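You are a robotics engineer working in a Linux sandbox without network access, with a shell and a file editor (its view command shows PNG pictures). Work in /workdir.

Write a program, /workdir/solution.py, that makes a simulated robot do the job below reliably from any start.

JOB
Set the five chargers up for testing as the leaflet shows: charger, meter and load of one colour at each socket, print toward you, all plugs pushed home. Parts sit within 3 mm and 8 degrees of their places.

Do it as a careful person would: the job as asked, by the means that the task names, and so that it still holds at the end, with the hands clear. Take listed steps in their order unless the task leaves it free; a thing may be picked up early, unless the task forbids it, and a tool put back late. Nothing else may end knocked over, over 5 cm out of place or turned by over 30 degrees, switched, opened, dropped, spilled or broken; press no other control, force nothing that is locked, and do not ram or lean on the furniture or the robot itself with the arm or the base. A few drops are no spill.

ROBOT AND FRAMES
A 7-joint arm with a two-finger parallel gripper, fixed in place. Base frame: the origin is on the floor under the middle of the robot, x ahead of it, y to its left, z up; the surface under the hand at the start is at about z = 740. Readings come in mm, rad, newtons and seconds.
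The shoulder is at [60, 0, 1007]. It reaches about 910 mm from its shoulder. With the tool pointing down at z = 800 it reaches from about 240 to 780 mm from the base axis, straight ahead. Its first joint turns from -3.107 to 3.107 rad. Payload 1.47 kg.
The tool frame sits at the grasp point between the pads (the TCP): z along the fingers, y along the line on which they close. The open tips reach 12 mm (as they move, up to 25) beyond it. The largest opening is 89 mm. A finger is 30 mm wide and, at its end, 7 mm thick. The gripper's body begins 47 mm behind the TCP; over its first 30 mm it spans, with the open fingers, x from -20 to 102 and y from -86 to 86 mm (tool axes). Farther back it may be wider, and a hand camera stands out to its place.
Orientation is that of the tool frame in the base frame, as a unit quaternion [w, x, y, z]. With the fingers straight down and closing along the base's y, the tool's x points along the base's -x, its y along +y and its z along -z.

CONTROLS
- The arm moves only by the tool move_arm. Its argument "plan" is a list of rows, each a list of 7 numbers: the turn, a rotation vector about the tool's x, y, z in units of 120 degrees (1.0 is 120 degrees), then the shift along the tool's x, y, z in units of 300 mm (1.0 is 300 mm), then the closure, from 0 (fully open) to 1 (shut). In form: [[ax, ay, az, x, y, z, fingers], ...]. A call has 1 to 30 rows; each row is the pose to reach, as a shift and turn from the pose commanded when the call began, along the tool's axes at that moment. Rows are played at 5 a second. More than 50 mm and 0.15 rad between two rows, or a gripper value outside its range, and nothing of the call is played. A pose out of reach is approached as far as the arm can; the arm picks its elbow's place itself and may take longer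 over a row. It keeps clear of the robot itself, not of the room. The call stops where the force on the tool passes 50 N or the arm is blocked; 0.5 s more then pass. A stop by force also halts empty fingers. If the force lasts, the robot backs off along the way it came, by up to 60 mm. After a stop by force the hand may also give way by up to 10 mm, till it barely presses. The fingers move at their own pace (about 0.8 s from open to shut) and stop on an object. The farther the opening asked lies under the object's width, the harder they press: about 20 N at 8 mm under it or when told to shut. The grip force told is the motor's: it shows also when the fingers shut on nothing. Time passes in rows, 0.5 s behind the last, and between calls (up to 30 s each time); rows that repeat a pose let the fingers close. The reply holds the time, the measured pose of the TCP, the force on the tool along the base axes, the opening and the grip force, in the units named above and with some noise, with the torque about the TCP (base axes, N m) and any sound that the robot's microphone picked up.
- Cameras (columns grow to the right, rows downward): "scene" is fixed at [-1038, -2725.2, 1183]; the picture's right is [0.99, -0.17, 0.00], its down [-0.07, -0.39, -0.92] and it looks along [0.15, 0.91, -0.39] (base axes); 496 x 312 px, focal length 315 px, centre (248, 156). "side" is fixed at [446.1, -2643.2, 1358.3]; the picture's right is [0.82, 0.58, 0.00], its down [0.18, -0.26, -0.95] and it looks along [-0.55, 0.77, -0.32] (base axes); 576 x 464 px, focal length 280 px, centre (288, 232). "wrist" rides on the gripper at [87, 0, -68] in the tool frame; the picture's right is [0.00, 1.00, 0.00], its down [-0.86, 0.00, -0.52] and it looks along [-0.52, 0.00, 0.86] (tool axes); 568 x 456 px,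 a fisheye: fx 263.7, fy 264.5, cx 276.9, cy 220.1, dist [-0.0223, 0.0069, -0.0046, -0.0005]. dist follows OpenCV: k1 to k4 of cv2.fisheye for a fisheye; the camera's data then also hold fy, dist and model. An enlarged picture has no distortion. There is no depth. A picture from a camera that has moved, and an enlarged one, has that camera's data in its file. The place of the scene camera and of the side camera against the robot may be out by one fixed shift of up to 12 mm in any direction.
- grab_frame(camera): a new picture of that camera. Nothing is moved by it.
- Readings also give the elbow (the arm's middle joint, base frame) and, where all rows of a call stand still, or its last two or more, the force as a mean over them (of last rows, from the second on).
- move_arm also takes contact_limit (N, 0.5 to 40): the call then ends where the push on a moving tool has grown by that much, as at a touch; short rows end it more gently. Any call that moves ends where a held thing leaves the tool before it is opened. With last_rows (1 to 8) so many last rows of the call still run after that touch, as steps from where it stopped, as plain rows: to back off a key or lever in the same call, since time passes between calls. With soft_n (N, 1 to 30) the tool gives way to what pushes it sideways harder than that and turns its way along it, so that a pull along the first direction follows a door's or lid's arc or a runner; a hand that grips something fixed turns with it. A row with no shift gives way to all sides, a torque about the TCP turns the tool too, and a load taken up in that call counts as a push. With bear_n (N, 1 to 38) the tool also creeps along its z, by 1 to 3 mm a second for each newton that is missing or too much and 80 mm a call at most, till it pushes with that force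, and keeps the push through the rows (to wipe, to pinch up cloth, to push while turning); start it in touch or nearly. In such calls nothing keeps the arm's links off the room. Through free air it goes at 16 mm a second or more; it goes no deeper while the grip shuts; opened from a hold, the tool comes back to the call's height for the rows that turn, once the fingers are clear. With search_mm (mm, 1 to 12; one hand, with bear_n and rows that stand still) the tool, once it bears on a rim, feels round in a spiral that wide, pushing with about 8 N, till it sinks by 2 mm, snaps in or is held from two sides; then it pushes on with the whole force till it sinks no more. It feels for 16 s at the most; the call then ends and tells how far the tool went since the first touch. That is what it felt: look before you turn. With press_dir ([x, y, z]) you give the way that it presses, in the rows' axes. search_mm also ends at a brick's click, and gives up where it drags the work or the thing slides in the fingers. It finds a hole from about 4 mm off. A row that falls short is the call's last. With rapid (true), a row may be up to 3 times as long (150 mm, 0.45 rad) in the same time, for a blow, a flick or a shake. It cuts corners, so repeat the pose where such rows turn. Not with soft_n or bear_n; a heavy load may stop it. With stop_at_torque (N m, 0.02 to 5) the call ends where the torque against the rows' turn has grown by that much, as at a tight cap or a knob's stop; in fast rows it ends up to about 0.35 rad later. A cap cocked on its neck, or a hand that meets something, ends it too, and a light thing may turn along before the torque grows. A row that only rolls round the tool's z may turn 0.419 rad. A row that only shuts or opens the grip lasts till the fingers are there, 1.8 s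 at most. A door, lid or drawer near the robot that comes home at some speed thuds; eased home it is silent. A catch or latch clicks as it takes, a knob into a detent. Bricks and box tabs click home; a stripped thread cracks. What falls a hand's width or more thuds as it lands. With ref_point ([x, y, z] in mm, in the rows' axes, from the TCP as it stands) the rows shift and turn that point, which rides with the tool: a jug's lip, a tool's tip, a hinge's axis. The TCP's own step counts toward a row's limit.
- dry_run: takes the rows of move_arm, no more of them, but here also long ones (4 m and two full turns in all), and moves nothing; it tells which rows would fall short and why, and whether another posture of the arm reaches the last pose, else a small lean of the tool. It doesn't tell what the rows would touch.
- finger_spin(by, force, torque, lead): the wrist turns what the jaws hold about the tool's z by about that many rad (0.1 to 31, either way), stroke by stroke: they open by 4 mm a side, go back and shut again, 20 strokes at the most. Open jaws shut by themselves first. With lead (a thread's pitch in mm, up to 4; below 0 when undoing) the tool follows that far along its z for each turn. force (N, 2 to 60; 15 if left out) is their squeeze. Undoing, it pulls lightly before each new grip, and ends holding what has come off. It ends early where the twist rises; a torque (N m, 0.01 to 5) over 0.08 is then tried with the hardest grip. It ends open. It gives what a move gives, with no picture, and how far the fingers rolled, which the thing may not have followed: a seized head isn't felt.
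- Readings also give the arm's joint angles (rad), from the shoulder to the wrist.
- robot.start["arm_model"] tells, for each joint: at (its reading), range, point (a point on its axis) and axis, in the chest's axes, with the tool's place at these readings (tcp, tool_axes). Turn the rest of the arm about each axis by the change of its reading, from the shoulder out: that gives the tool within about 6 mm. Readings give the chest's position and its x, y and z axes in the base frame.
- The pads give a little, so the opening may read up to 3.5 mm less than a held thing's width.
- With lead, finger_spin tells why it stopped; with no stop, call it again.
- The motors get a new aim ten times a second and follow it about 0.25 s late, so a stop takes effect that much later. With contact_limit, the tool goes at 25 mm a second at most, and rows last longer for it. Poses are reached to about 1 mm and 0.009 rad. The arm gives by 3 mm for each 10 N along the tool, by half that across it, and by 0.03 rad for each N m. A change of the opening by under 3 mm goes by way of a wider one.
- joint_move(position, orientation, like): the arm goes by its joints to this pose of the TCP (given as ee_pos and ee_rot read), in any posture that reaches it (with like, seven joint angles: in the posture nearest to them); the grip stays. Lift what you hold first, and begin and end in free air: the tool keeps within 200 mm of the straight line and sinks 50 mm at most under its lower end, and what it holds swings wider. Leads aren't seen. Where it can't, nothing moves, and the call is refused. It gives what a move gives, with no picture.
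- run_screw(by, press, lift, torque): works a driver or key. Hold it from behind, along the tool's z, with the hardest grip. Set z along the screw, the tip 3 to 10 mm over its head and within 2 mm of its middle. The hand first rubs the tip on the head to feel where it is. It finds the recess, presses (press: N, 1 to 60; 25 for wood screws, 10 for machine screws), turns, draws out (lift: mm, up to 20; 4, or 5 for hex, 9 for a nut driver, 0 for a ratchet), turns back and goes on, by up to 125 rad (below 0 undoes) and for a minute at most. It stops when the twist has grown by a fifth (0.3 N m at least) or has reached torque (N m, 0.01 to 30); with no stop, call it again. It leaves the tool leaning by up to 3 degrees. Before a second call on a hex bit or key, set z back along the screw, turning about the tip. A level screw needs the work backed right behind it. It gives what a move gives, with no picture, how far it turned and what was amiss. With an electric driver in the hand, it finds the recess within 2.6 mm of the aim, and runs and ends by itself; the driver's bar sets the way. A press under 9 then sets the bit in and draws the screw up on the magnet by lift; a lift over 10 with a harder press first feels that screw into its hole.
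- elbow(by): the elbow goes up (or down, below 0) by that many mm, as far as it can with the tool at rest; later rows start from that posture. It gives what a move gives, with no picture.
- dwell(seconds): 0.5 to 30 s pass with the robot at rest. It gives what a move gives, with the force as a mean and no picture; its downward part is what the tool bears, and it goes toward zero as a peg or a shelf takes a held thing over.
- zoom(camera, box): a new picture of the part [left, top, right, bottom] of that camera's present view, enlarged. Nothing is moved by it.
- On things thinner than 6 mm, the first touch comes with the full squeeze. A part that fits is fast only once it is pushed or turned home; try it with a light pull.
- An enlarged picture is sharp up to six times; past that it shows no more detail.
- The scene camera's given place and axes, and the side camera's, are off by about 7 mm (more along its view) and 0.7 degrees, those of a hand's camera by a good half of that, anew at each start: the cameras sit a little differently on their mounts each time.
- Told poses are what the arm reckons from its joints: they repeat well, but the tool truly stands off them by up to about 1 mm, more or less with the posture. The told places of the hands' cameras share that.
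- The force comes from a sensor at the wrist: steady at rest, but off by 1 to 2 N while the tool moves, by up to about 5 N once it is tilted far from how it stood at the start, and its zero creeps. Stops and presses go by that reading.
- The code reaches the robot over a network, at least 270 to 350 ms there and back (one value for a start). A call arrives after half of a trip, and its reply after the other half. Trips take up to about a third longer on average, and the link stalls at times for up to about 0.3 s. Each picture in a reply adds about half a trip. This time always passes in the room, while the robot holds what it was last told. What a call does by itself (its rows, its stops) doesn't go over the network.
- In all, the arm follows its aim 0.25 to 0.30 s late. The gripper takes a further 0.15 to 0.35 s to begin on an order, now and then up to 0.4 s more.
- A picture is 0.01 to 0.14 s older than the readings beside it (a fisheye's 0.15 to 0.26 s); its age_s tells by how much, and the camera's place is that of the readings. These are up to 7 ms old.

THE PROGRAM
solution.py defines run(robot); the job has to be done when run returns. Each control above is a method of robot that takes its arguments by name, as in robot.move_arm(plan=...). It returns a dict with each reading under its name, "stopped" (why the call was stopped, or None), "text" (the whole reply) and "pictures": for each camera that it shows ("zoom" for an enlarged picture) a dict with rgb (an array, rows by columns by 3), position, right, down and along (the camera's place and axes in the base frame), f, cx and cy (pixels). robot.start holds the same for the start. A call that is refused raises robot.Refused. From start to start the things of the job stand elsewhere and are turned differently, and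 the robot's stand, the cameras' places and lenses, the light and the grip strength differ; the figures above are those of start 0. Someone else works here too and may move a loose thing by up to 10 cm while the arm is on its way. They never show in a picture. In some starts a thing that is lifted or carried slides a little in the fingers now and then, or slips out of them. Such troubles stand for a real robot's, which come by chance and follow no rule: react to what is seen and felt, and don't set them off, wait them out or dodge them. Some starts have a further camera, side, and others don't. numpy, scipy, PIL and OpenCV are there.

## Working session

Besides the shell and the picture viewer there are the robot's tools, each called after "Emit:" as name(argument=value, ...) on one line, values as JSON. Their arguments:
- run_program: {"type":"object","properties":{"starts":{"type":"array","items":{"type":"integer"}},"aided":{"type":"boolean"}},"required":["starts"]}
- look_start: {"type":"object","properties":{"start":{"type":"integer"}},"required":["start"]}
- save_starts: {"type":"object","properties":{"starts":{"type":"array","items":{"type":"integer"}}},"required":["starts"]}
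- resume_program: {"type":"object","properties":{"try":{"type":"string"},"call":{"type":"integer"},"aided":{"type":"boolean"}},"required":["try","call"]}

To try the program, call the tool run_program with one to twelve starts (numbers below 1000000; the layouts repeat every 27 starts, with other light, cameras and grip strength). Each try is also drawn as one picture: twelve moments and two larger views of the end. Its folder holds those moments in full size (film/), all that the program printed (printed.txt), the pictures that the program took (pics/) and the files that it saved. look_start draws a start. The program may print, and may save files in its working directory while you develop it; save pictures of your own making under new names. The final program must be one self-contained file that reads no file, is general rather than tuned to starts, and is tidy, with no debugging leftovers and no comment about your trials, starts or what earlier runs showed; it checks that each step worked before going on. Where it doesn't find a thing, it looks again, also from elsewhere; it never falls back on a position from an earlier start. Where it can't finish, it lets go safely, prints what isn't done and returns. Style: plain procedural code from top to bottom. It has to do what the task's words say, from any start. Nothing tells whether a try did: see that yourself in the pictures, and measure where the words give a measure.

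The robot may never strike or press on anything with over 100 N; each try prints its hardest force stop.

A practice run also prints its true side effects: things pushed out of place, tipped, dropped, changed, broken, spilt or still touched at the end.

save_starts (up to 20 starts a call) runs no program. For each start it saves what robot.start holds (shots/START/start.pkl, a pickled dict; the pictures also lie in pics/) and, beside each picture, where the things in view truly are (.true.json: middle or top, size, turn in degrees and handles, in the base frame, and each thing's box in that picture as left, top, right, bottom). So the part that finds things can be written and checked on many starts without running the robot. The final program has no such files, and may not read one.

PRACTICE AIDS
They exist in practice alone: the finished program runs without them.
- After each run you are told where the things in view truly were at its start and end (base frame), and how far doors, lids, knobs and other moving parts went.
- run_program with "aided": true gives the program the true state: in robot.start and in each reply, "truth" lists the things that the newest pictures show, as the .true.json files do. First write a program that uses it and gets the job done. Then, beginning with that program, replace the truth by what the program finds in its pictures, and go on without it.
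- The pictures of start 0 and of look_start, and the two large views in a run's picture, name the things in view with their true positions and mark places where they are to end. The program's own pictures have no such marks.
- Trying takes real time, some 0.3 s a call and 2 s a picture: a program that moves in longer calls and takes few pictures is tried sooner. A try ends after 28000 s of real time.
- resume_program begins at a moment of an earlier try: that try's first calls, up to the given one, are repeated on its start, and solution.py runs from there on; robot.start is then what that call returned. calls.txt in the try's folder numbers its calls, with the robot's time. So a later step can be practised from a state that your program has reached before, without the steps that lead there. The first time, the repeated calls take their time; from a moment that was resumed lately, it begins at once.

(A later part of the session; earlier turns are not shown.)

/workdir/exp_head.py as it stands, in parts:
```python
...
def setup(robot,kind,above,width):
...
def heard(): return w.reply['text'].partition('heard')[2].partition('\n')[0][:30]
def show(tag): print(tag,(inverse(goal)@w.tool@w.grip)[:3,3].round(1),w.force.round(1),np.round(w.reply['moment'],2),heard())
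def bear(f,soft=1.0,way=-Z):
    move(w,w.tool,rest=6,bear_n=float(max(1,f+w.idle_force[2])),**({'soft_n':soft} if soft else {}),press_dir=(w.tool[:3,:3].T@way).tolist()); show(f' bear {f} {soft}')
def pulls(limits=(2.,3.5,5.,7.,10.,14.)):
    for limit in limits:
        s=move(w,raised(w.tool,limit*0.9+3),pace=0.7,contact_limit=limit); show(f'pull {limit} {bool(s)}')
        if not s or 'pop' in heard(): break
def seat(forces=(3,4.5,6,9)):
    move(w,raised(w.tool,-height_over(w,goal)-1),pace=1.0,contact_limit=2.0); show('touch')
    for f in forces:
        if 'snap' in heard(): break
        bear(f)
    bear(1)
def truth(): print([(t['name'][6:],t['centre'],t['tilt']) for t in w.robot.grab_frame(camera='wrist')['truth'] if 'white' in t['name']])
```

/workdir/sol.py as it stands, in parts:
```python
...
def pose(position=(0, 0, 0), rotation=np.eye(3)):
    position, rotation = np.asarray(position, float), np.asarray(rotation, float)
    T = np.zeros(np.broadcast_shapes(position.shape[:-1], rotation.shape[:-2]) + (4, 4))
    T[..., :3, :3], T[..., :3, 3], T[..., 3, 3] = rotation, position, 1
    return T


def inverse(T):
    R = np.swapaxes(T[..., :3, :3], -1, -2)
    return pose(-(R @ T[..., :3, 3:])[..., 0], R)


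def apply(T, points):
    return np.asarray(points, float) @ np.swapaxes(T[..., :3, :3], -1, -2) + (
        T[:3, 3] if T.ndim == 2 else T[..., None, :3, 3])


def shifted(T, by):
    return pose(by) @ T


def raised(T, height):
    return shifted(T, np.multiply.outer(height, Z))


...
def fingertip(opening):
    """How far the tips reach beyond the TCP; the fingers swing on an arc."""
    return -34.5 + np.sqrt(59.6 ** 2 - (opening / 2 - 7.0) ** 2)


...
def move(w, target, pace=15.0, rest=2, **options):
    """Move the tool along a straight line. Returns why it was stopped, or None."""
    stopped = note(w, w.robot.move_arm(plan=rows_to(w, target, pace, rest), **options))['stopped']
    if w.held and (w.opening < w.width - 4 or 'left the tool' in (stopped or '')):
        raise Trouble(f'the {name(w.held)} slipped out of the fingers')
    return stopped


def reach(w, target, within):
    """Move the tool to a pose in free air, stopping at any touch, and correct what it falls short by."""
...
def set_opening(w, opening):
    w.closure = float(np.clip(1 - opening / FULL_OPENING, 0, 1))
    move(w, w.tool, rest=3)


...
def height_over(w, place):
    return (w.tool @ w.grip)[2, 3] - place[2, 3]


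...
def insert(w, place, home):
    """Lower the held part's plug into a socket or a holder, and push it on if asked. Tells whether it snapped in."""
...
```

Emit:
resume_program(try="019_start21", call=81, aided=true)

```text
start 21: the program crashed; ended at 150 s after 18 calls; force stops 1, the hardest at 50 N; side effects: test meter white is still touched; picture: runs/023_start21/film.png
truly, at the start (base frame, mm): white wall charger middle [342.0, 603.0, 782.0], turned -45.0 degrees; blue wall charger middle [196.0, 578.0, 769.0], turned 28.0 degrees; red wall charger middle [319.0, 558.0, 760.0], turned 93.0 degrees; green wall charger middle [230.0, 405.0, 760.0], turned 175.0 degrees; yellow wall charger middle [63.0, 606.0, 752.0], turned 48.0 degrees; white usb meter middle [391.0, 320.0, 782.0], turned -45.0 degrees; blue usb meter middle [483.0, 228.0, 782.0], turned -45.0 degrees; red usb meter middle [529.0, 182.0, 782.0], turned -45.0 degrees; green usb meter middle [345.0, 366.0, 782.0], turned -45.0 degrees; yellow usb meter middle [437.0, 274.0, 782.0], turned -45.0 degrees; red test load middle [766.0, 179.0, 776.0], turned -45.0 degrees; green test load middle [786.0, 64.0, 772.0], turned 93.0 degrees; yellow test load middle [615.0, 172.0, 763.0], turned 78.0 degrees; grey test board middle [504.0, 342.0, 754.0], turned -45.0 degrees; black test strip middle [543.0, 380.0, 769.0], turned -45.0 degrees
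truly, at the end (base frame, mm): white wall charger middle [453.0, 471.0, 803.0], turned -45.0 degrees; blue wall charger middle [196.0, 578.0, 769.0], turned 29.0 degrees; red wall charger middle [319.0, 558.0, 760.0], turned 93.0 degrees; green wall charger middle [230.0, 405.0, 760.0], turned 175.0 degrees; yellow wall charger middle [63.0, 606.0, 752.0], turned 48.0 degrees; white usb meter middle [453.0, 471.0, 856.0], turned -45.0 degrees; blue usb meter middle [483.0, 228.0, 782.0], turned -45.0 degrees; red usb meter middle [529.0, 182.0, 782.0], turned -45.0 degrees; green usb meter middle [345.0, 366.0, 782.0], turned -45.0 degrees; yellow usb meter middle [437.0, 274.0, 782.0], turned -45.0 degrees; white test load middle [540.0, 95.0, 772.0], turned 93.0 degrees; blue test load middle [639.0, 31.0, 772.0], turned 73.0 degrees; red test load middle [766.0, 179.0, 776.0], turned -45.0 degrees; yellow test load middle [615.0, 172.0, 763.0], turned 78.0 degrees; black test strip middle [543.0, 380.0, 769.0], turned -45.0 degrees; grey test board middle [504.0, 342.0, 754.0], turned -45.0 degrees
[{'name': 'white usb meter', 'centre': [453.0, 471.0, 856.0], 'size': [24.0, 14.0, 60.0], 'yaw': -45.0, 'tilt': 0, 'foot_top_z': [826.0, 886.0]}]
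pull 2.0 True [0.1 0.1 0. ] [0.4 0.3 0.8] [0.11 0.   0.  ] 
pull 3.5 True [ 0.1  0.  -0. ] [ 0.2  0.5 -0.6] [ 0.09 -0.01  0.  ] 
pull 5.0 True [ 0.1  0.1 -0. ] [-0.1 -0.4 -1.1] [0.08 0.01 0.  ] 
pull 7.0 True [0.1 0.1 0.1] [ 0.1 -0.1 -1.6] [0.02 0.02 0.  ] 
pull 10.0 False [ 0.1 -0.9 11.8] [ 0.1  0.  -0.1] [0.   0.01 0.  ] : pop
[('wall charger', [453.0, 470.0, 804.0], 0), ('usb meter', [452.0, 470.0, 868.0], 0), ('test load', [540.0, 95.0, 772.0], 0)]
touch [-0.2  0.5  1.1] [ 0.3 -0.1  1. ] [0.   0.05 0.  ] 
 bear 3 1.0 [-0.1  0.7  0.9] [-0.1 -0.5  2.9] [-0.01  0.05 -0.01] 
 bear 4.5 1.0 [ 0.4  0.2 -0.2] [-0.7 -1.5  3.4] [-0.08  0.08 -0.01] : snap
 bear 1 1.0 [ 0.4 -0.1 -0.2] [ 0.3 -0.1  0.4] [0.02 0.02 0.  ] 
pull 2.0 True [ 0.3 -0.1 -0.2] [ 0.2 -0.4 -0.5] [0.05 0.04 0.  ] 
pull 4.0 True [ 0.4 -0.1 -0.2] [-0.1 -0.2 -0.7] [ 0.01  0.   -0.01] 
Traceback (most recent call last):
  File "solution.py", line 8, in run
    reach(w,raised(goal@inverse(w.grip),14),0.4); seat();
    ~~~~~^^^^^^^^^^^^^^^^^^^^^^^^^^^^^^^^^^^^^^^
  File "/workdir/sol.py", line 420, in reach
    raise Trouble(f'a move was stopped: {stopped}')
sol.Trouble: a move was stopped: stopped in row 1: the force on the tool changed by as much as was asked; the commanded pose now lies on the row's line, as far along as the tool got
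```

```bash
cd /workdir && cat > solution.py <<'EOF'
import sys; sys.path.insert(0,'/workdir')
from exp_head import *
def run(robot):
    w,p,goal=setup(robot,'load',4.3,28)
    grip=w.grip.copy(); tool=goal@inverse(grip)
    def tip_seat(forces=(3,4.5,6,8)):
        move(w,raised(w.tool,-height_over(w,goal)-1),pace=1.0,contact_limit=2.0); show('in hand touch')
        w.held=None; set_opening(w,42); reach(w,raised(tool,32),1); set_opening(w,0)
        top=pose(apply(goal,[0,0,38+fingertip(0)]),tool[:3,:3]); w.grip=inverse(top)@goal
        reach(w,raised(top,5),0.4); w.idle_force=w.force
        move(w,raised(top,-2),pace=1.0,contact_limit=2.0); show('tip touch')
        for f in forces:
            if 'snap' in heard(): break
            bear(f)
        move(w,raised(w.tool,15),pace=2.0); show('up')
        set_opening(w,42); reach(w,tool,0.5); set_opening(w,0); w.grip=grip; w.held=p; show('regrasp')
    seat()
    move(w,raised(tool,13),pace=3.0); show('lifted')
    tip_seat(); pulls((3.5,))
    for i in range(3):
        move(w,raised(tool,28),pace=2.0); show('pulled out'); truth()
        reach(w,raised(tool,13),0.4)
        tip_seat(); pulls((3.5,))
EOF
```

```text
(no output)
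```

Emit:
resume_program(try="019_start21", call=116, aided=true)

```text
start 21: the program crashed; ended at 218 s after 23 calls; force stops 0; side effects: none; picture: runs/024_start21/film.png
truly, at the start (base frame, mm): white wall charger middle [342.0, 603.0, 782.0], turned -45.0 degrees; blue wall charger middle [196.0, 578.0, 769.0], turned 28.0 degrees; red wall charger middle [319.0, 558.0, 760.0], turned 93.0 degrees; green wall charger middle [230.0, 405.0, 760.0], turned 175.0 degrees; yellow wall charger middle [63.0, 606.0, 752.0], turned 48.0 degrees; white usb meter middle [391.0, 320.0, 782.0], turned -45.0 degrees; blue usb meter middle [483.0, 228.0, 782.0], turned -45.0 degrees; red usb meter middle [529.0, 182.0, 782.0], turned -45.0 degrees; green usb meter middle [345.0, 366.0, 782.0], turned -45.0 degrees; yellow usb meter middle [437.0, 274.0, 782.0], turned -45.0 degrees; red test load middle [766.0, 179.0, 776.0], turned -45.0 degrees; green test load middle [786.0, 64.0, 772.0], turned 93.0 degrees; yellow test load middle [615.0, 172.0, 763.0], turned 78.0 degrees; grey test board middle [504.0, 342.0, 754.0], turned -45.0 degrees; black test strip middle [543.0, 380.0, 769.0], turned -45.0 degrees
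truly, at the end (base frame, mm): white wall charger middle [453.0, 471.0, 804.0], turned -45.0 degrees; blue wall charger middle [196.0, 578.0, 769.0], turned 28.0 degrees; red wall charger middle [319.0, 558.0, 760.0], turned 93.0 degrees; green wall charger middle [230.0, 405.0, 760.0], turned 175.0 degrees; yellow wall charger middle [63.0, 606.0, 752.0], turned 48.0 degrees; white usb meter middle [456.0, 422.0, 799.0], turned -53.0 degrees; blue usb meter middle [483.0, 228.0, 782.0], turned -45.0 degrees; red usb meter middle [529.0, 182.0, 782.0], turned -45.0 degrees; yellow usb meter middle [437.0, 274.0, 782.0], turned -45.0 degrees; white test load middle [428.0, 404.0, 770.0], turned -53.0 degrees; blue test load middle [639.0, 31.0, 772.0], turned 73.0 degrees; red test load middle [766.0, 179.0, 776.0], turned -45.0 degrees; green test load middle [786.0, 64.0, 772.0], turned 93.0 degrees; yellow test load middle [615.0, 172.0, 763.0], turned 78.0 degrees; black test strip middle [543.0, 380.0, 769.0], turned -45.0 degrees; grey test board middle [504.0, 342.0, 754.0], turned -45.0 degrees
touch [ 0.1 -0.4  0.8] [ 0.1 -0.6  1.4] [0.05 0.05 0.  ] 
 bear 3 1.0 [ 0.3 -1.  -0.5] [-0.7 -1.   2.7] [-0.07 -0.02  0.  ] : snap, pop
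 bear 1 1.0 [ 0.2 -1.1  0.7] [-0.3 -1.3  2.8] [-0.16  0.06 -0.01] 
lifted [-0.4  0.  11.5] [-0.3  0.  -0.4] [ 0.01 -0.05  0.  ] 
in hand touch [-0.6  0.5  9.4] [ 0.1 -0.5  0.8] [0.07 0.01 0.  ] 
tip touch [-0.   0.4 -2.3] [ 0.  -0.4  0.3] [ 0.06 -0.01  0.  ] 
 bear 3 1.0 [  0.    0.6 -14.1] [-0.3 -0.7  0.5] [ 0.1  -0.04  0.  ] 
 bear 4.5 1.0 [  0.1   0.4 -30.9] [-0.2 -0.5  0.2] [ 0.07 -0.04  0.  ] 
 bear 6 1.0 [  0.3  -0.2 -51.9] [-0.5 -0.1  0.2] [ 0.02 -0.09 -0.01] 
 bear 8 1.0 [  0.2  -0.1 -76.2] [-0.1 -0.1  0.1] [ 0.01 -0.02  0.  ] 
up [  0.1  -0.  -60.4] [-0.1 -0.4 -0.1] [ 0.06 -0.02  0.  ] 
regrasp [-0.5  0.2 -0.4] [-0.3 -0.3  0.1] [ 0.05 -0.05  0.  ] 
Traceback (most recent call last):
  File "solution.py", line 19, in run
    tip_seat(); pulls((3.5,))
                ~~~~~^^^^^^^^
  File "/workdir/exp_head.py", line 20, in pulls
    s=move(w,raised(w.tool,limit*0.9+3),pace=0.7,contact_limit=limit); show(f'pull {limit} {bool(s)}')
  File "/workdir/sol.py", line 410, in move
    raise Trouble(f'the {name(w.held)} slipped out of the fingers')
sol.Trouble: the white load slipped out of the fingers
```

```bash
cd /workdir && grep -h "searched" runs/018_start*/log.txt; python - <<'EOF'
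s=open('solution.py').read()
s=s.replace("""        move(w,raised(w.tool,-height_over(w,goal)-1),pace=1.0,contact_limit=2.0); show('in hand touch')
""","""        for dx,dy in ((0,0),(.5,0),(-.5,0),(0,.6),(0,-.6),(.7,.7),(-.7,-.7),(.7,-.7),(-.7,.7)):
            aim=shifted(tool,goal[:3,:3]@[dx,dy,0])
            if dx or dy or height_over(w,goal)>10: reach(w,raised(aim,12),0.3)
            move(w,raised(w.tool,2.5-height_over(w,goal)),pace=1.0,contact_limit=2.0); show('in hand touch')
            if height_over(w,goal)<6: break
""")
s=s.replace("""    move(w,raised(tool,13),pace=3.0); show('lifted')
    tip_seat(); pulls((3.5,))
""","""    move(w,raised(w.tool,10.5-0.7),pace=3.0); show('lifted')
    tip_seat(); pulls((3.5,))
""").replace("reach(w,raised(tool,13),0.4)\n        tip","tip").replace("move(w,raised(tool,28),pace=2.0)","move(w,raised(tool,22),pace=2.0)")
open('solution.py','w').write(s)
EOF
```

```text
  searched False [-0.5 -0.7  5.4]
  searched False [-0.7 -2.9 10.8]
```

Emit:
resume_program(try="019_start21", call=116, aided=true)

```text
start 21: the program crashed; ended at 267 s after 54 calls; force stops 0; side effects: none; picture: runs/025_start21/film.png
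truly, at the start (base frame, mm): white wall charger middle [342.0, 603.0, 782.0], turned -45.0 degrees; blue wall charger middle [196.0, 578.0, 769.0], turned 28.0 degrees; red wall charger middle [319.0, 558.0, 760.0], turned 93.0 degrees; green wall charger middle [230.0, 405.0, 760.0], turned 175.0 degrees; yellow wall charger middle [63.0, 606.0, 752.0], turned 48.0 degrees; white usb meter middle [391.0, 320.0, 782.0], turned -45.0 degrees; blue usb meter middle [483.0, 228.0, 782.0], turned -45.0 degrees; red usb meter middle [529.0, 182.0, 782.0], turned -45.0 degrees; green usb meter middle [345.0, 366.0, 782.0], turned -45.0 degrees; yellow usb meter middle [437.0, 274.0, 782.0], turned -45.0 degrees; red test load middle [766.0, 179.0, 776.0], turned -45.0 degrees; green test load middle [786.0, 64.0, 772.0], turned 93.0 degrees; yellow test load middle [615.0, 172.0, 763.0], turned 78.0 degrees; grey test board middle [504.0, 342.0, 754.0], turned -45.0 degrees; black test strip middle [543.0, 380.0, 769.0], turned -45.0 degrees
truly, at the end (base frame, mm): white wall charger middle [453.0, 471.0, 804.0], turned -45.0 degrees; blue wall charger middle [196.0, 578.0, 769.0], turned 29.0 degrees; red wall charger middle [319.0, 558.0, 760.0], turned 93.0 degrees; green wall charger middle [230.0, 405.0, 760.0], turned 175.0 degrees; yellow wall charger middle [63.0, 606.0, 752.0], turned 48.0 degrees; white usb meter middle [417.0, 437.0, 788.0], turned -43.0 degrees; blue usb meter middle [483.0, 228.0, 782.0], turned -45.0 degrees; red usb meter middle [529.0, 182.0, 782.0], turned -45.0 degrees; yellow usb meter middle [437.0, 274.0, 782.0], turned -45.0 degrees; white test load middle [391.0, 409.0, 766.0], turned -43.0 degrees; blue test load middle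 [639.0, 31.0, 772.0], turned 73.0 degrees; red test load middle [766.0, 179.0, 776.0], turned -45.0 degrees; green test load middle [786.0, 64.0, 772.0], turned 93.0 degrees; yellow test load middle [615.0, 172.0, 763.0], turned 78.0 degrees; black test strip middle [543.0, 380.0, 769.0], turned -45.0 degrees; grey test board middle [504.0, 342.0, 754.0], turned -45.0 degrees
touch [ 0.1 -0.4  0.8] [ 0.1 -0.6  1.4] [0.05 0.05 0.  ] 
 bear 3 1.0 [ 0.3 -1.  -0.5] [-0.7 -1.   2.7] [-0.07 -0.02  0.  ] : snap, pop
 bear 1 1.0 [ 0.2 -1.1  0.7] [-0.3 -1.3  2.8] [-0.16  0.06 -0.01] 
lifted [ 0.3 -1.   9.5] [ 0.4  0.1 -0.5] [-0.01  0.06  0.  ] 
in hand touch [ 0.4 -1.1  7.5] [ 0.2 -0.8 -0.2] [ 0.01  0.05 -0.01] 
in hand touch [ 0.5 -0.4  9.2] [-0.2 -0.4 -0.1] [ 0.03 -0.01 -0.01] 
in hand touch [-0.7  0.   9.4] [-0.3 -0.3  0.6] [ 0.04 -0.03  0.  ] 
in hand touch [0.6 1.2 9.7] [0.2 0.3 0.4] [-0.01  0.    0.  ] 
in hand touch [ 0.4 -1.   7.9] [-0.1 -0.6 -0.2] [ 0.07  0.06 -0.01] 
in hand touch [0.7 0.8 9.6] [-0.2  0.   0.3] [-0.04 -0.02  0.  ] 
in hand touch [-0.1 -1.1  8.1] [-0.3 -0.6  0.2] [-0.06 -0.03  0.  ] 
in hand touch [ 0.5 -0.8  7.8] [-0.4 -0.1 -0.1] [-0.01  0.04  0.  ] 
in hand touch [-0.2  0.8  9.6] [-0.1 -0.2  0.7] [ 0.05 -0.01  0.  ] 
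tip touch [-0.6  0.2 -2.5] [ 0.2 -0.3  0.4] [0.05 0.03 0.  ] 
 bear 3 1.0 [ -0.4   0.1 -11.8] [ 0.5 -0.2  0.4] [0.03 0.07 0.  ] 
 bear 4.5 1.0 [ -0.5  -0.5 -26.8] [0.2 0.4 0.3] [-0.05  0.03 -0.01] 
 bear 6 1.0 [ -0.5  -0.4 -47.3] [ 0.1 -0.3  0.7] [0.05 0.02 0.  ] 
 bear 8 1.0 [ -0.6  -0.3 -69.2] [ 0.1 -0.5  0.4] [0.07 0.02 0.  ] 
up [ -0.5   0.  -53.9] [-0.2 -0.1  0.1] [ 0.01 -0.02 -0.01] 
regrasp [-0.3 -0.4  0. ] [ 0.  -0.3  0.5] [ 0.05  0.   -0.01] 
Traceback (most recent call last):
  File "solution.py", line 23, in run
    tip_seat(); pulls((3.5,))
                ~~~~~^^^^^^^^
  File "/workdir/exp_head.py", line 20, in pulls
    s=move(w,raised(w.tool,limit*0.9+3),pace=0.7,contact_limit=limit); show(f'pull {limit} {bool(s)}')
  File "/workdir/sol.py", line 410, in move
    raise Trouble(f'the {name(w.held)} slipped out of the fingers')
sol.Trouble: the white load slipped out of the fingers
```

```bash
cd /workdir && cat > solution.py <<'EOF'
import sys; sys.path.insert(0,'/workdir')
from exp_head import *
def run(robot):
    w,p,goal=setup(robot,'meter',0,24)
    tool=w.tool.copy()
    for way in (w.fixture[:3,0],w.fixture[:3,1]):
        for d in (0.7,1.4,2.1,2.8,3.5,4.5,6):
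            move(w,shifted(w.tool,way*0.7*(1+(d>4))),pace=1.0,rest=3); show(f' side {d}')
            if 'pop' in heard(): break
        for h in (0,2.5,5,7,8.5,9.5,11):
            for _ in range(2): move(w,raised(tool,h),pace=2.0)
            show(f'at {h}')
            if 'snap' in heard(): break
            if h: move(w,raised(w.tool,2-height_over(w,goal)),pace=1.0,contact_limit=5.0)
            bear(5.5)
            s='snap' in heard(); bear(1)
            if s: break
EOF
```

```text
(no output)
```

Emit:
resume_program(try="019_start21", call=81)

```text
start 21: the program ran to its end; ended at 186 s after 38 calls; force stops 0; side effects: test meter white is still touched; picture: runs/026_start21/film.png
truly, at the start (base frame, mm): white wall charger middle [342.0, 603.0, 782.0], turned -45.0 degrees; blue wall charger middle [196.0, 578.0, 769.0], turned 28.0 degrees; red wall charger middle [319.0, 558.0, 760.0], turned 93.0 degrees; green wall charger middle [230.0, 405.0, 760.0], turned 175.0 degrees; yellow wall charger middle [63.0, 606.0, 752.0], turned 48.0 degrees; white usb meter middle [391.0, 320.0, 782.0], turned -45.0 degrees; blue usb meter middle [483.0, 228.0, 782.0], turned -45.0 degrees; red usb meter middle [529.0, 182.0, 782.0], turned -45.0 degrees; green usb meter middle [345.0, 366.0, 782.0], turned -45.0 degrees; yellow usb meter middle [437.0, 274.0, 782.0], turned -45.0 degrees; red test load middle [766.0, 179.0, 776.0], turned -45.0 degrees; green test load middle [786.0, 64.0, 772.0], turned 93.0 degrees; yellow test load middle [615.0, 172.0, 763.0], turned 78.0 degrees; grey test board middle [504.0, 342.0, 754.0], turned -45.0 degrees; black test strip middle [543.0, 380.0, 769.0], turned -45.0 degrees
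truly, at the end (base frame, mm): white wall charger middle [452.0, 471.0, 804.0], turned -45.0 degrees; blue wall charger middle [195.0, 578.0, 769.0], turned 29.0 degrees; red wall charger middle [319.0, 558.0, 760.0], turned 93.0 degrees; green wall charger middle [230.0, 405.0, 760.0], turned 175.0 degrees; yellow wall charger middle [63.0, 606.0, 752.0], turned 48.0 degrees; white usb meter middle [452.0, 471.0, 857.0], turned -45.0 degrees; blue usb meter middle [483.0, 229.0, 782.0], turned -45.0 degrees; red usb meter middle [529.0, 183.0, 782.0], turned -45.0 degrees; green usb meter middle [345.0, 366.0, 782.0], turned -45.0 degrees; yellow usb meter middle [437.0, 274.0, 782.0], turned -45.0 degrees; white test load middle [539.0, 96.0, 772.0], turned 93.0 degrees; blue test load middle [639.0, 31.0, 772.0], turned 73.0 degrees; red test load middle [766.0, 179.0, 776.0], turned -45.0 degrees; yellow test load middle [615.0, 173.0, 763.0], turned 78.0 degrees; black test strip middle [543.0, 381.0, 769.0], turned -45.0 degrees; grey test board middle [504.0, 342.0, 754.0], turned -45.0 degrees
 side 0.7 [ 0.   0.1 -0. ] [0.8 1.  2.3] [ 0.15 -0.02  0.  ] 
 side 1.4 [ 0.1  0.2 -0. ] [0.6 0.6 2.3] [0.15 0.02 0.  ] 
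 side 2.1 [ 0.4  0.5 -0. ] [-1.8 -1.5  3.7] [0.06 0.06 0.  ] 
 side 2.8 [ 0.4  0.6 -0. ] [-2.1 -2.2  4. ] [0.04 0.13 0.  ] 
 side 3.5 [ 0.4  0.9 -0. ] [-3.  -3.5  5.2] [-0.03  0.11  0.  ] 
 side 4.5 [ 0.5  1.1 -0. ] [-3.8 -3.5  5.9] [-0.06  0.2  -0.01] 
 side 6 [ 0.3  1.5 -0.1] [-4.7 -5.5  6.2] [-0.18  0.33 -0.01] 
at 0 [ 0.4  0.5 -0.1] [-1.8 -2.9  5. ] [-0.25  0.22  0.  ] 
 bear 5.5 1.0 [ 0.5 -0.2  0. ] [-0.5 -1.4  5.3] [-0.15  0.14  0.01] 
 bear 1 1.0 [ 0.6 -0.4  0.1] [ 0.1 -1.7  0.1] [-0.3   0.12  0.01] 
at 2.5 [-0.5  2.2  8.3] [-0.1 -1.4  3.3] [-0.01  0.01 -0.01] : pop
 bear 5.5 1.0 [0.2 0.4 0.1] [-0.7 -1.   5.2] [-0.1   0.01 -0.01] 
 bear 1 1.0 [ 0.5 -0.2  0. ] [0.2 0.  1.5] [-0.01 -0.04  0.  ] 
at 5 [ 0.1 -0.4  4. ] [0.9 0.1 0. ] [0.03 0.04 0.  ] 
 bear 5.5 1.0 [-0.2  0.7 -0.3] [ 0.3 -0.1  5.3] [0.05 0.02 0.  ] : snap
 bear 1 1.0 [-0.2  0.5 -0.3] [0.2 0.1 0.4] [ 0.05 -0.05  0.  ] 
 side 0.7 [-0.3  0.4 -0.3] [ 2.2 -0.6  0.1] [ 0.07 -0.08  0.  ] 
 side 1.4 [-0.5  0.5 -0.3] [ 2.2 -1.7  0.3] [ 0.02 -0.1   0.01] 
 side 2.1 [-0.5  0.5 -0.3] [ 2.3 -1.6  0.6] [ 0.   -0.08  0.  ] 
 side 2.8 [-0.3  0.3 -0.2] [ 3.3 -2.   0.3] [ 0.01 -0.12  0.01] 
 side 3.5 [-0.4  0.5 -0.1] [ 2.9 -2.6  1.1] [-0.12 -0.15  0.02] 
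 side 4.5 [-0.7  0.5 -0.1] [ 4.2 -3.3  0.6] [-0.08 -0.19  0.04] 
 side 6 [-1.2  0.3 -0.1] [ 4.6 -4.5  0.8] [-0.12 -0.27  0.05] 
at 0 [-0.5  0.2  0.2] [ 3.5 -1.7  0. ] [-0.27 -0.54 -0.04] 
 bear 5.5 1.0 [0.6 0.7 0.1] [ 2.2 -0.8  4.5] [-0.17 -0.49 -0.03] 
 bear 1 1.0 [0.9 1.1 0.1] [-0.2 -0.1  1. ] [-0.03 -0.32 -0.01] 
at 2.5 [-0.3 -0.   0.4] [ 4.4  2.4 -6.1] [ 0.3  -0.39 -0.03] 
 bear 5.5 1.0 [-0.6 -0.1  0.3] [ 0.1 -0.8  4.7] [ 0.02 -0.02  0.01] : snap
 bear 1 1.0 [-0.5 -0.2  0.3] [ 0.3 -0.1  1.1] [ 0.09 -0.01  0.  ]
```

```bash
cd /workdir && ls && wc -l src/*.py && cat build.sh && cat src/a_geom.py src/b_models.py
```

```text
__pycache__
base.py
build.sh
dev.py
ds.py
exp_head.py
jm.pkl
lay.py
mont.py
pics
runs
sheet.py
shots
sol.py
solution.py
src
start0
stub_old.py
t1.py
t10.py
t11.py
t12.py
t13.py
t14.py
t15.py
t16.py
t17.py
t18.py
t19.py
t2.py
t20.py
t21.py
t3.py
t4.py
t5.py
t6.py
t7.py
t8.py
t9.py
tr.py
truth_list.py
v
  144 src/a_geom.py
  122 src/b_models.py
  244 src/c_arm.py
  191 src/d_cam.py
  239 src/e_see.py
  194 src/f_find.py
  189 src/g_plan.py
  241 src/h_act.py
  124 src/z_main.py
 1688 total
#!/bin/bash
cd /workdir; cat src/*.py > sol.py
import functools
import itertools
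from types import SimpleNamespace

import cv2
import numpy as np
from scipy import ndimage
from scipy.optimize import least_squares, linear_sum_assignment
from scipy.spatial.transform import Rotation

# ---------------------------------------------------------------- poses and boxes

X, Y, Z = np.eye(3)
SIGNS = np.array(list(itertools.product((-1.0, 1.0), repeat=3)))


class Trouble(Exception):
    """A step did not work; the text tells what was seen or felt."""


def log(*words):
    print(*words)


def dot(a, b):
    return (a * b).sum(-1)


def unit(v):
    return v / (np.linalg.norm(v, axis=-1, keepdims=True) + 1e-12)


def spin(axis, angle):
    """Rotation matrices about unit axes by angles in rad."""
    K, angle = np.cross(np.eye(3), axis[..., None, :]), np.asarray(angle)[..., None, None]
    return np.eye(3) + np.sin(angle) * K + (1 - np.cos(angle)) * (K @ K)


def turn(axis, degrees):
    return spin(axis, np.radians(degrees))


def pose(position=(0, 0, 0), rotation=np.eye(3)):
    position, rotation = np.asarray(position, float), np.asarray(rotation, float)
    T = np.zeros(np.broadcast_shapes(position.shape[:-1], rotation.shape[:-2]) + (4, 4))
    T[..., :3, :3], T[..., :3, 3], T[..., 3, 3] = rotation, position, 1
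    return T


def inverse(T):
    R = np.swapaxes(T[..., :3, :3], -1, -2)
    return pose(-(R @ T[..., :3, 3:])[..., 0], R)


def apply(T, points):
    return np.asarray(points, float) @ np.swapaxes(T[..., :3, :3], -1, -2) + (
        T[:3, 3] if T.ndim == 2 else T[..., None, :3, 3])


def shifted(T, by):
    return pose(by) @ T


def raised(T, height):
    return shifted(T, np.multiply.outer(height, Z))


def nudge(step):
    """The pose made of a shift (mm) and a rotation vector (rad)."""
    step = np.asarray(step, float)
    return pose(step[..., :3], Rotation.from_rotvec(step[..., 3:]).as_matrix())


def rotation_vector(R):
    return Rotation.from_matrix(R).as_rotvec()


def apart(A, B):
    """Distance (mm) and angle (degrees) between two poses."""
    angle = np.linalg.norm(rotation_vector(A[:3, :3].T @ B[:3, :3]))
    return np.linalg.norm(A[:3, 3] - B[:3, 3]), np.degrees(angle)


def boxes(*spans):
    """A set of boxes, as (poses, half sizes), from spans (x0, x1, y0, y1, z0, z1)."""
    spans = np.array(spans, float).reshape(-1, 3, 2)
    return pose(spans.mean(2)), np.abs(spans[..., 1] - spans[..., 0]) / 2


def placed(T, shape):
    return T @ shape[0], shape[1]


def joined(*shapes):
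    return np.concatenate([s[0] for s in shapes]), np.concatenate([s[1] for s in shapes])


def corners(shape):
    return (np.einsum('bij,bkj->bki', shape[0][:, :3, :3], SIGNS * shape[1][:, None])
            + shape[0][:, None, :3, 3]).reshape(-1, 3)


def point_gaps(points, shape):
    """Distance from each point to each box."""
    local = np.einsum('...bi,bij->...bj', points[..., None, :] - shape[0][:, :3, 3], shape[0][:, :3, :3])
    return np.linalg.norm(np.maximum(np.abs(local) - shape[1], 0), axis=-1)


def clearance(poses, shape, room, enough=30.0):
    """The least gap (below 0: overlap) between the room and the shape at each pose, by separating axes."""
    poses = poses.reshape(-1, 4, 4)
    gaps = np.full(len(poses), float(enough))
    for offset, a in zip(*shape):
        mine = poses @ offset
        n, m = np.nonzero(point_gaps(mine[:, :3, 3], room) < np.linalg.norm(a) + enough)
        if not len(n):
            continue
        back = np.swapaxes(mine[n, :3, :3], 1, 2)
        R, b = back @ room[0][m, :3, :3], room[1][m]
        t = (back @ (room[0][m, :3, 3] - mine[n, :3, 3])[..., None])[..., 0]
        Q = np.abs(R)
        gap = np.maximum((np.abs(t) - a - (Q @ b[..., None])[..., 0]).max(1),
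                         (np.abs((t[:, None] @ R)[:, 0]) - b - a @ Q).max(1))
        for i, j in itertools.product(range(3), repeat=2):
            i1, i2, j1, j2 = (i + 1) % 3, (i + 2) % 3, (j + 1) % 3, (j + 2) % 3
            length = np.sqrt(np.maximum(1 - Q[:, i, j] ** 2, 1e-9))
            along = (np.abs(t[:, i2] * R[:, i1, j] - t[:, i1] * R[:, i2, j]) - a[i1] * Q[:, i2, j]
                     - a[i2] * Q[:, i1, j] - b[:, j1] * Q[:, i, j2] - b[:, j2] * Q[:, i, j1]) / length
            gap = np.maximum(gap, np.where(length > 0.03, along, -np.inf))
        np.minimum.at(gaps, n, gap)
    return gaps


def hidden(eye, points, shape, slack=0.6):
    """Which points have one of the boxes between them and the eye."""
    if not len(shape[0]):
        return np.zeros(len(points), bool)
    R, centre = shape[0][:, :3, :3], shape[0][:, :3, 3]
    start = np.einsum('bi,bij->bj', eye - centre, R)
    way = np.einsum('ni,bij->nbj', points - eye, R) + 1e-9
    low, high = (-shape[1] - start) / way, (shape[1] - start) / way
    enter, leave = np.minimum(low, high).max(2), np.minimum(np.maximum(low, high).min(2), 1)
    return ((leave - np.maximum(enter, 0)) * np.linalg.norm(points - eye, axis=1)[:, None] > slack).any(1)


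# ---------------------------------------------------------------- the equipment
# Fixture frame: origin on the table under the middle socket, x away from the robot, y to the left.
# Part frame: origin where the plug leaves the body, z away from the plug, x across, the print toward -y.

COLOURS = ('red', 'green', 'blue', 'yellow', 'white')
STRIP_TOP = 50.0
RING_RADIUS = 20.0
SOCKETS = 64.0 * np.array([2, 1, 0, -1, -2])
HOLDERS = {'charger': [(-150, 235), (-150, 365), (-65, 235), (-65, 365), (15, 300)],
           'meter': [(-150, y) for y in (130, 65, 0, -65, -130)],
           'load': [(-150, -235), (-150, -360), (-65, -235), (-65, -360), (15, -300)]}
HOLDER_SIZE = {'charger': (17, 25, 29), 'meter': (13, 19, 22), 'load': (13, 19, 22)}
BOARD_TOP = 8.0
BOARD = boxes((-215, 105, -400, 400, 0, BOARD_TOP))
STRIP = boxes((-32, 32, -168, 168, 8, STRIP_TOP), (-42, 42, -180, 180, 8, 13))
BLOCKS = boxes(*[(x - a, x + a, y - b, y + b, BOARD_TOP, top)
                 for kind, (a, b, top) in HOLDER_SIZE.items() for x, y in HOLDERS[kind]])
TABLE = boxes((-1500, 1500, -1500, 1500, -100, 0))
MAST = boxes((-130, -80, 130, 180, 700, 1480), (-150, -10, 100, 270, 1450, 1620))
LEAFLET_ROOM = 12.0
FACING = turn(Z, -90)
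PAINT, METAL, SCREEN = range(3)


def line(start, end, normal_a, normal_b, radius=0.0, side=0.0):
    """Samples along an edge: point, direction, the normals of its two faces, its rounding, its side."""
    start, end = np.array(start, float), np.array(end, float)
    count = max(1, round(np.linalg.norm(end - start) / 2.5))
    return [[*(start + (end - start) * (i + 0.5) / count), *unit(end - start), *normal_a, *normal_b, radius, side]
            for i in range(count)]


def box_lines(span, radius=0.0):
    limits, lines = np.reshape(span, (3, 2)) + [radius, -radius], []
    for axis, a, b in itertools.product(range(3), (0, 1), (0, 1)):
        i, j = (axis + 1) % 3, (axis + 2) % 3
        ends = np.zeros((2, 3))
        ends[:, axis], ends[:, i], ends[:, j] = limits[axis], limits[i, a], limits[j, b]
        lines += line(*ends, (2 * a - 1) * np.eye(3)[i], (2 * b - 1) * np.eye(3)[j], radius)
    return lines


def outline(points, normal):
    return sum((line(a, b, normal, normal) for a, b in zip(points, [*points[1:], points[0]])), [])


def port_lines(height):
    return outline([(-6.4, -2.8, height), (6.4, -2.8, height), (6.4, 2.8, height), (-6.4, 2.8, height)], Z)


def box_patches(span, finish, without=()):
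    """Samples over a box's faces: point, normal times area, finish."""
    limits, patches = np.reshape(span, (3, 2)), []
    for axis, end in itertools.product(range(3), (0, 1)):
        if (axis, end) in without:
            continue
        counts = np.maximum(2, np.rint((limits[:, 1] - limits[:, 0]) / 6)).astype(int)
        ticks = [low + (high - low) * (np.arange(n) + 0.5) / n for (low, high), n in zip(limits, counts)]
        ticks[axis], cell = [limits[axis, end]], (limits[:, 1] - limits[:, 0]) / counts
        area = (2 * end - 1) * np.eye(3)[axis] * np.prod(cell) / cell[axis]
        patches += [[*point, *area, finish] for point in itertools.product(*ticks)]
    return patches


def charger_model():
    body = (-18, 18, -12, 12, 0, 46)
    pins = sum((line((x, 0, -16.5), (x, 0, 0), -Z, -Z, 2.0, side) for x in (-9.5, 9.5) for side in (-1, 1)), [])
    return SimpleNamespace(height=46.0, plug=19.0, push=32.0, label=(-12, 12, 6, 30),
                           body=boxes(body), solid=boxes(body, (-11.5, 11.5, -2.8, 2.8, -19, 0)), opaque=boxes(body),
                           lines=np.array(box_lines(body, 0.5) + port_lines(46) + pins),
                           patches=np.array(box_patches(body, PAINT)))


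def meter_model():
    body, plug = (-12, 12, -7, 7, 0, 50), (-6, 6, -2.25, 2.25, -10, 0)
    screen = outline([(-9.5, -7, 3.8), (9.5, -7, 3.8), (9.5, -7, 35.9), (-9.5, -7, 35.9)], -Y)
    patches = np.array(box_patches(body, PAINT))
    patches[(patches[:, 4] < 0) & (patches[:, 2] < 37), 6] = SCREEN
    return SimpleNamespace(height=50.0, plug=10.0, push=18.0, label=(-8, 8, 5, 34),
                           body=boxes(body), solid=boxes(body, plug), opaque=boxes(body, plug), patches=patches,
                           lines=np.array(box_lines(body, 0.5) + port_lines(50) + screen + box_lines(plug)))


def load_model():
    collar, sink, plug = (-15, 15, -7, 7, 0, 14), (-14, 14, -6.5, 6.5, 14, 38), (-6, 6, -2.25, 2.25, -10, 0)
    fins = [(x - 0.75, x + 0.75, -6.5, 6.5, 14, 38) for x in np.linspace(-13.25, 13.25, 7)]
    core = (-13.25, 13.25, -2, 2, 14, 38)
    lines = np.array(sum((box_lines(fin) for fin in fins), []))
    lines = lines[(lines[:, 2] > 14.1) & ((np.abs(lines[:, 1]) > 2.2) | (np.abs(lines[:, 0]) > 13.9))]
    lines = lines[(np.abs(lines[:, 0]) > 13.9) | (lines[:, 2] > 37.9) | (np.abs(lines[:, 2] % 7.2 - 4) < 1.2)]
    spine = [line((x - 1, y, 38), (x + 1, y, 38), Z, Z)[0] for x in np.linspace(-11.04, 11.04, 6) for y in (-2, 2)]
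    return SimpleNamespace(height=38.0, plug=10.0, push=18.0,
                           label=(-12, 12, 4, 8), body=boxes(collar, sink), solid=boxes(collar, sink, plug),
                           opaque=boxes(collar, core, plug, *fins),
                           lines=np.array([*box_lines(collar, 0.8), *lines, *spine, *box_lines(plug)]),
                           patches=np.array(box_patches(collar, PAINT, [(2, 1)]) + box_patches(sink, METAL, [(2, 0)])))


KINDS = {'charger': charger_model(), 'meter': meter_model(), 'load': load_model()}


def name(part):
    return f'{part.colour} {part.kind}'


def loose_shapes(w, without=None):
    """The boxes of all parts whose places are known, but for the one in the hand."""
    return [placed(part.pose, KINDS[part.kind].solid) for part in w.parts.values()
            if part.pose is not None and part is not without and part is not w.held]


def obstacles(w, without=None):
    if w.fixture is None:
        return joined(placed(pose([0, 0, w.table + 100]), TABLE), MAST)
    fixed = placed(w.fixture, joined(TABLE, BOARD, STRIP, BLOCKS, w.leaflet))
    return joined(fixed, MAST, *loose_shapes(w, without))


def leaflet_shape(foot, half_width):
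    """The leaning leaflet as a slab, from the pose of the middle of its lower edge."""
    return placed(foot @ pose(rotation=turn(Y, 26)), boxes((0, 100, -half_width, half_width, -60, 315)))
```

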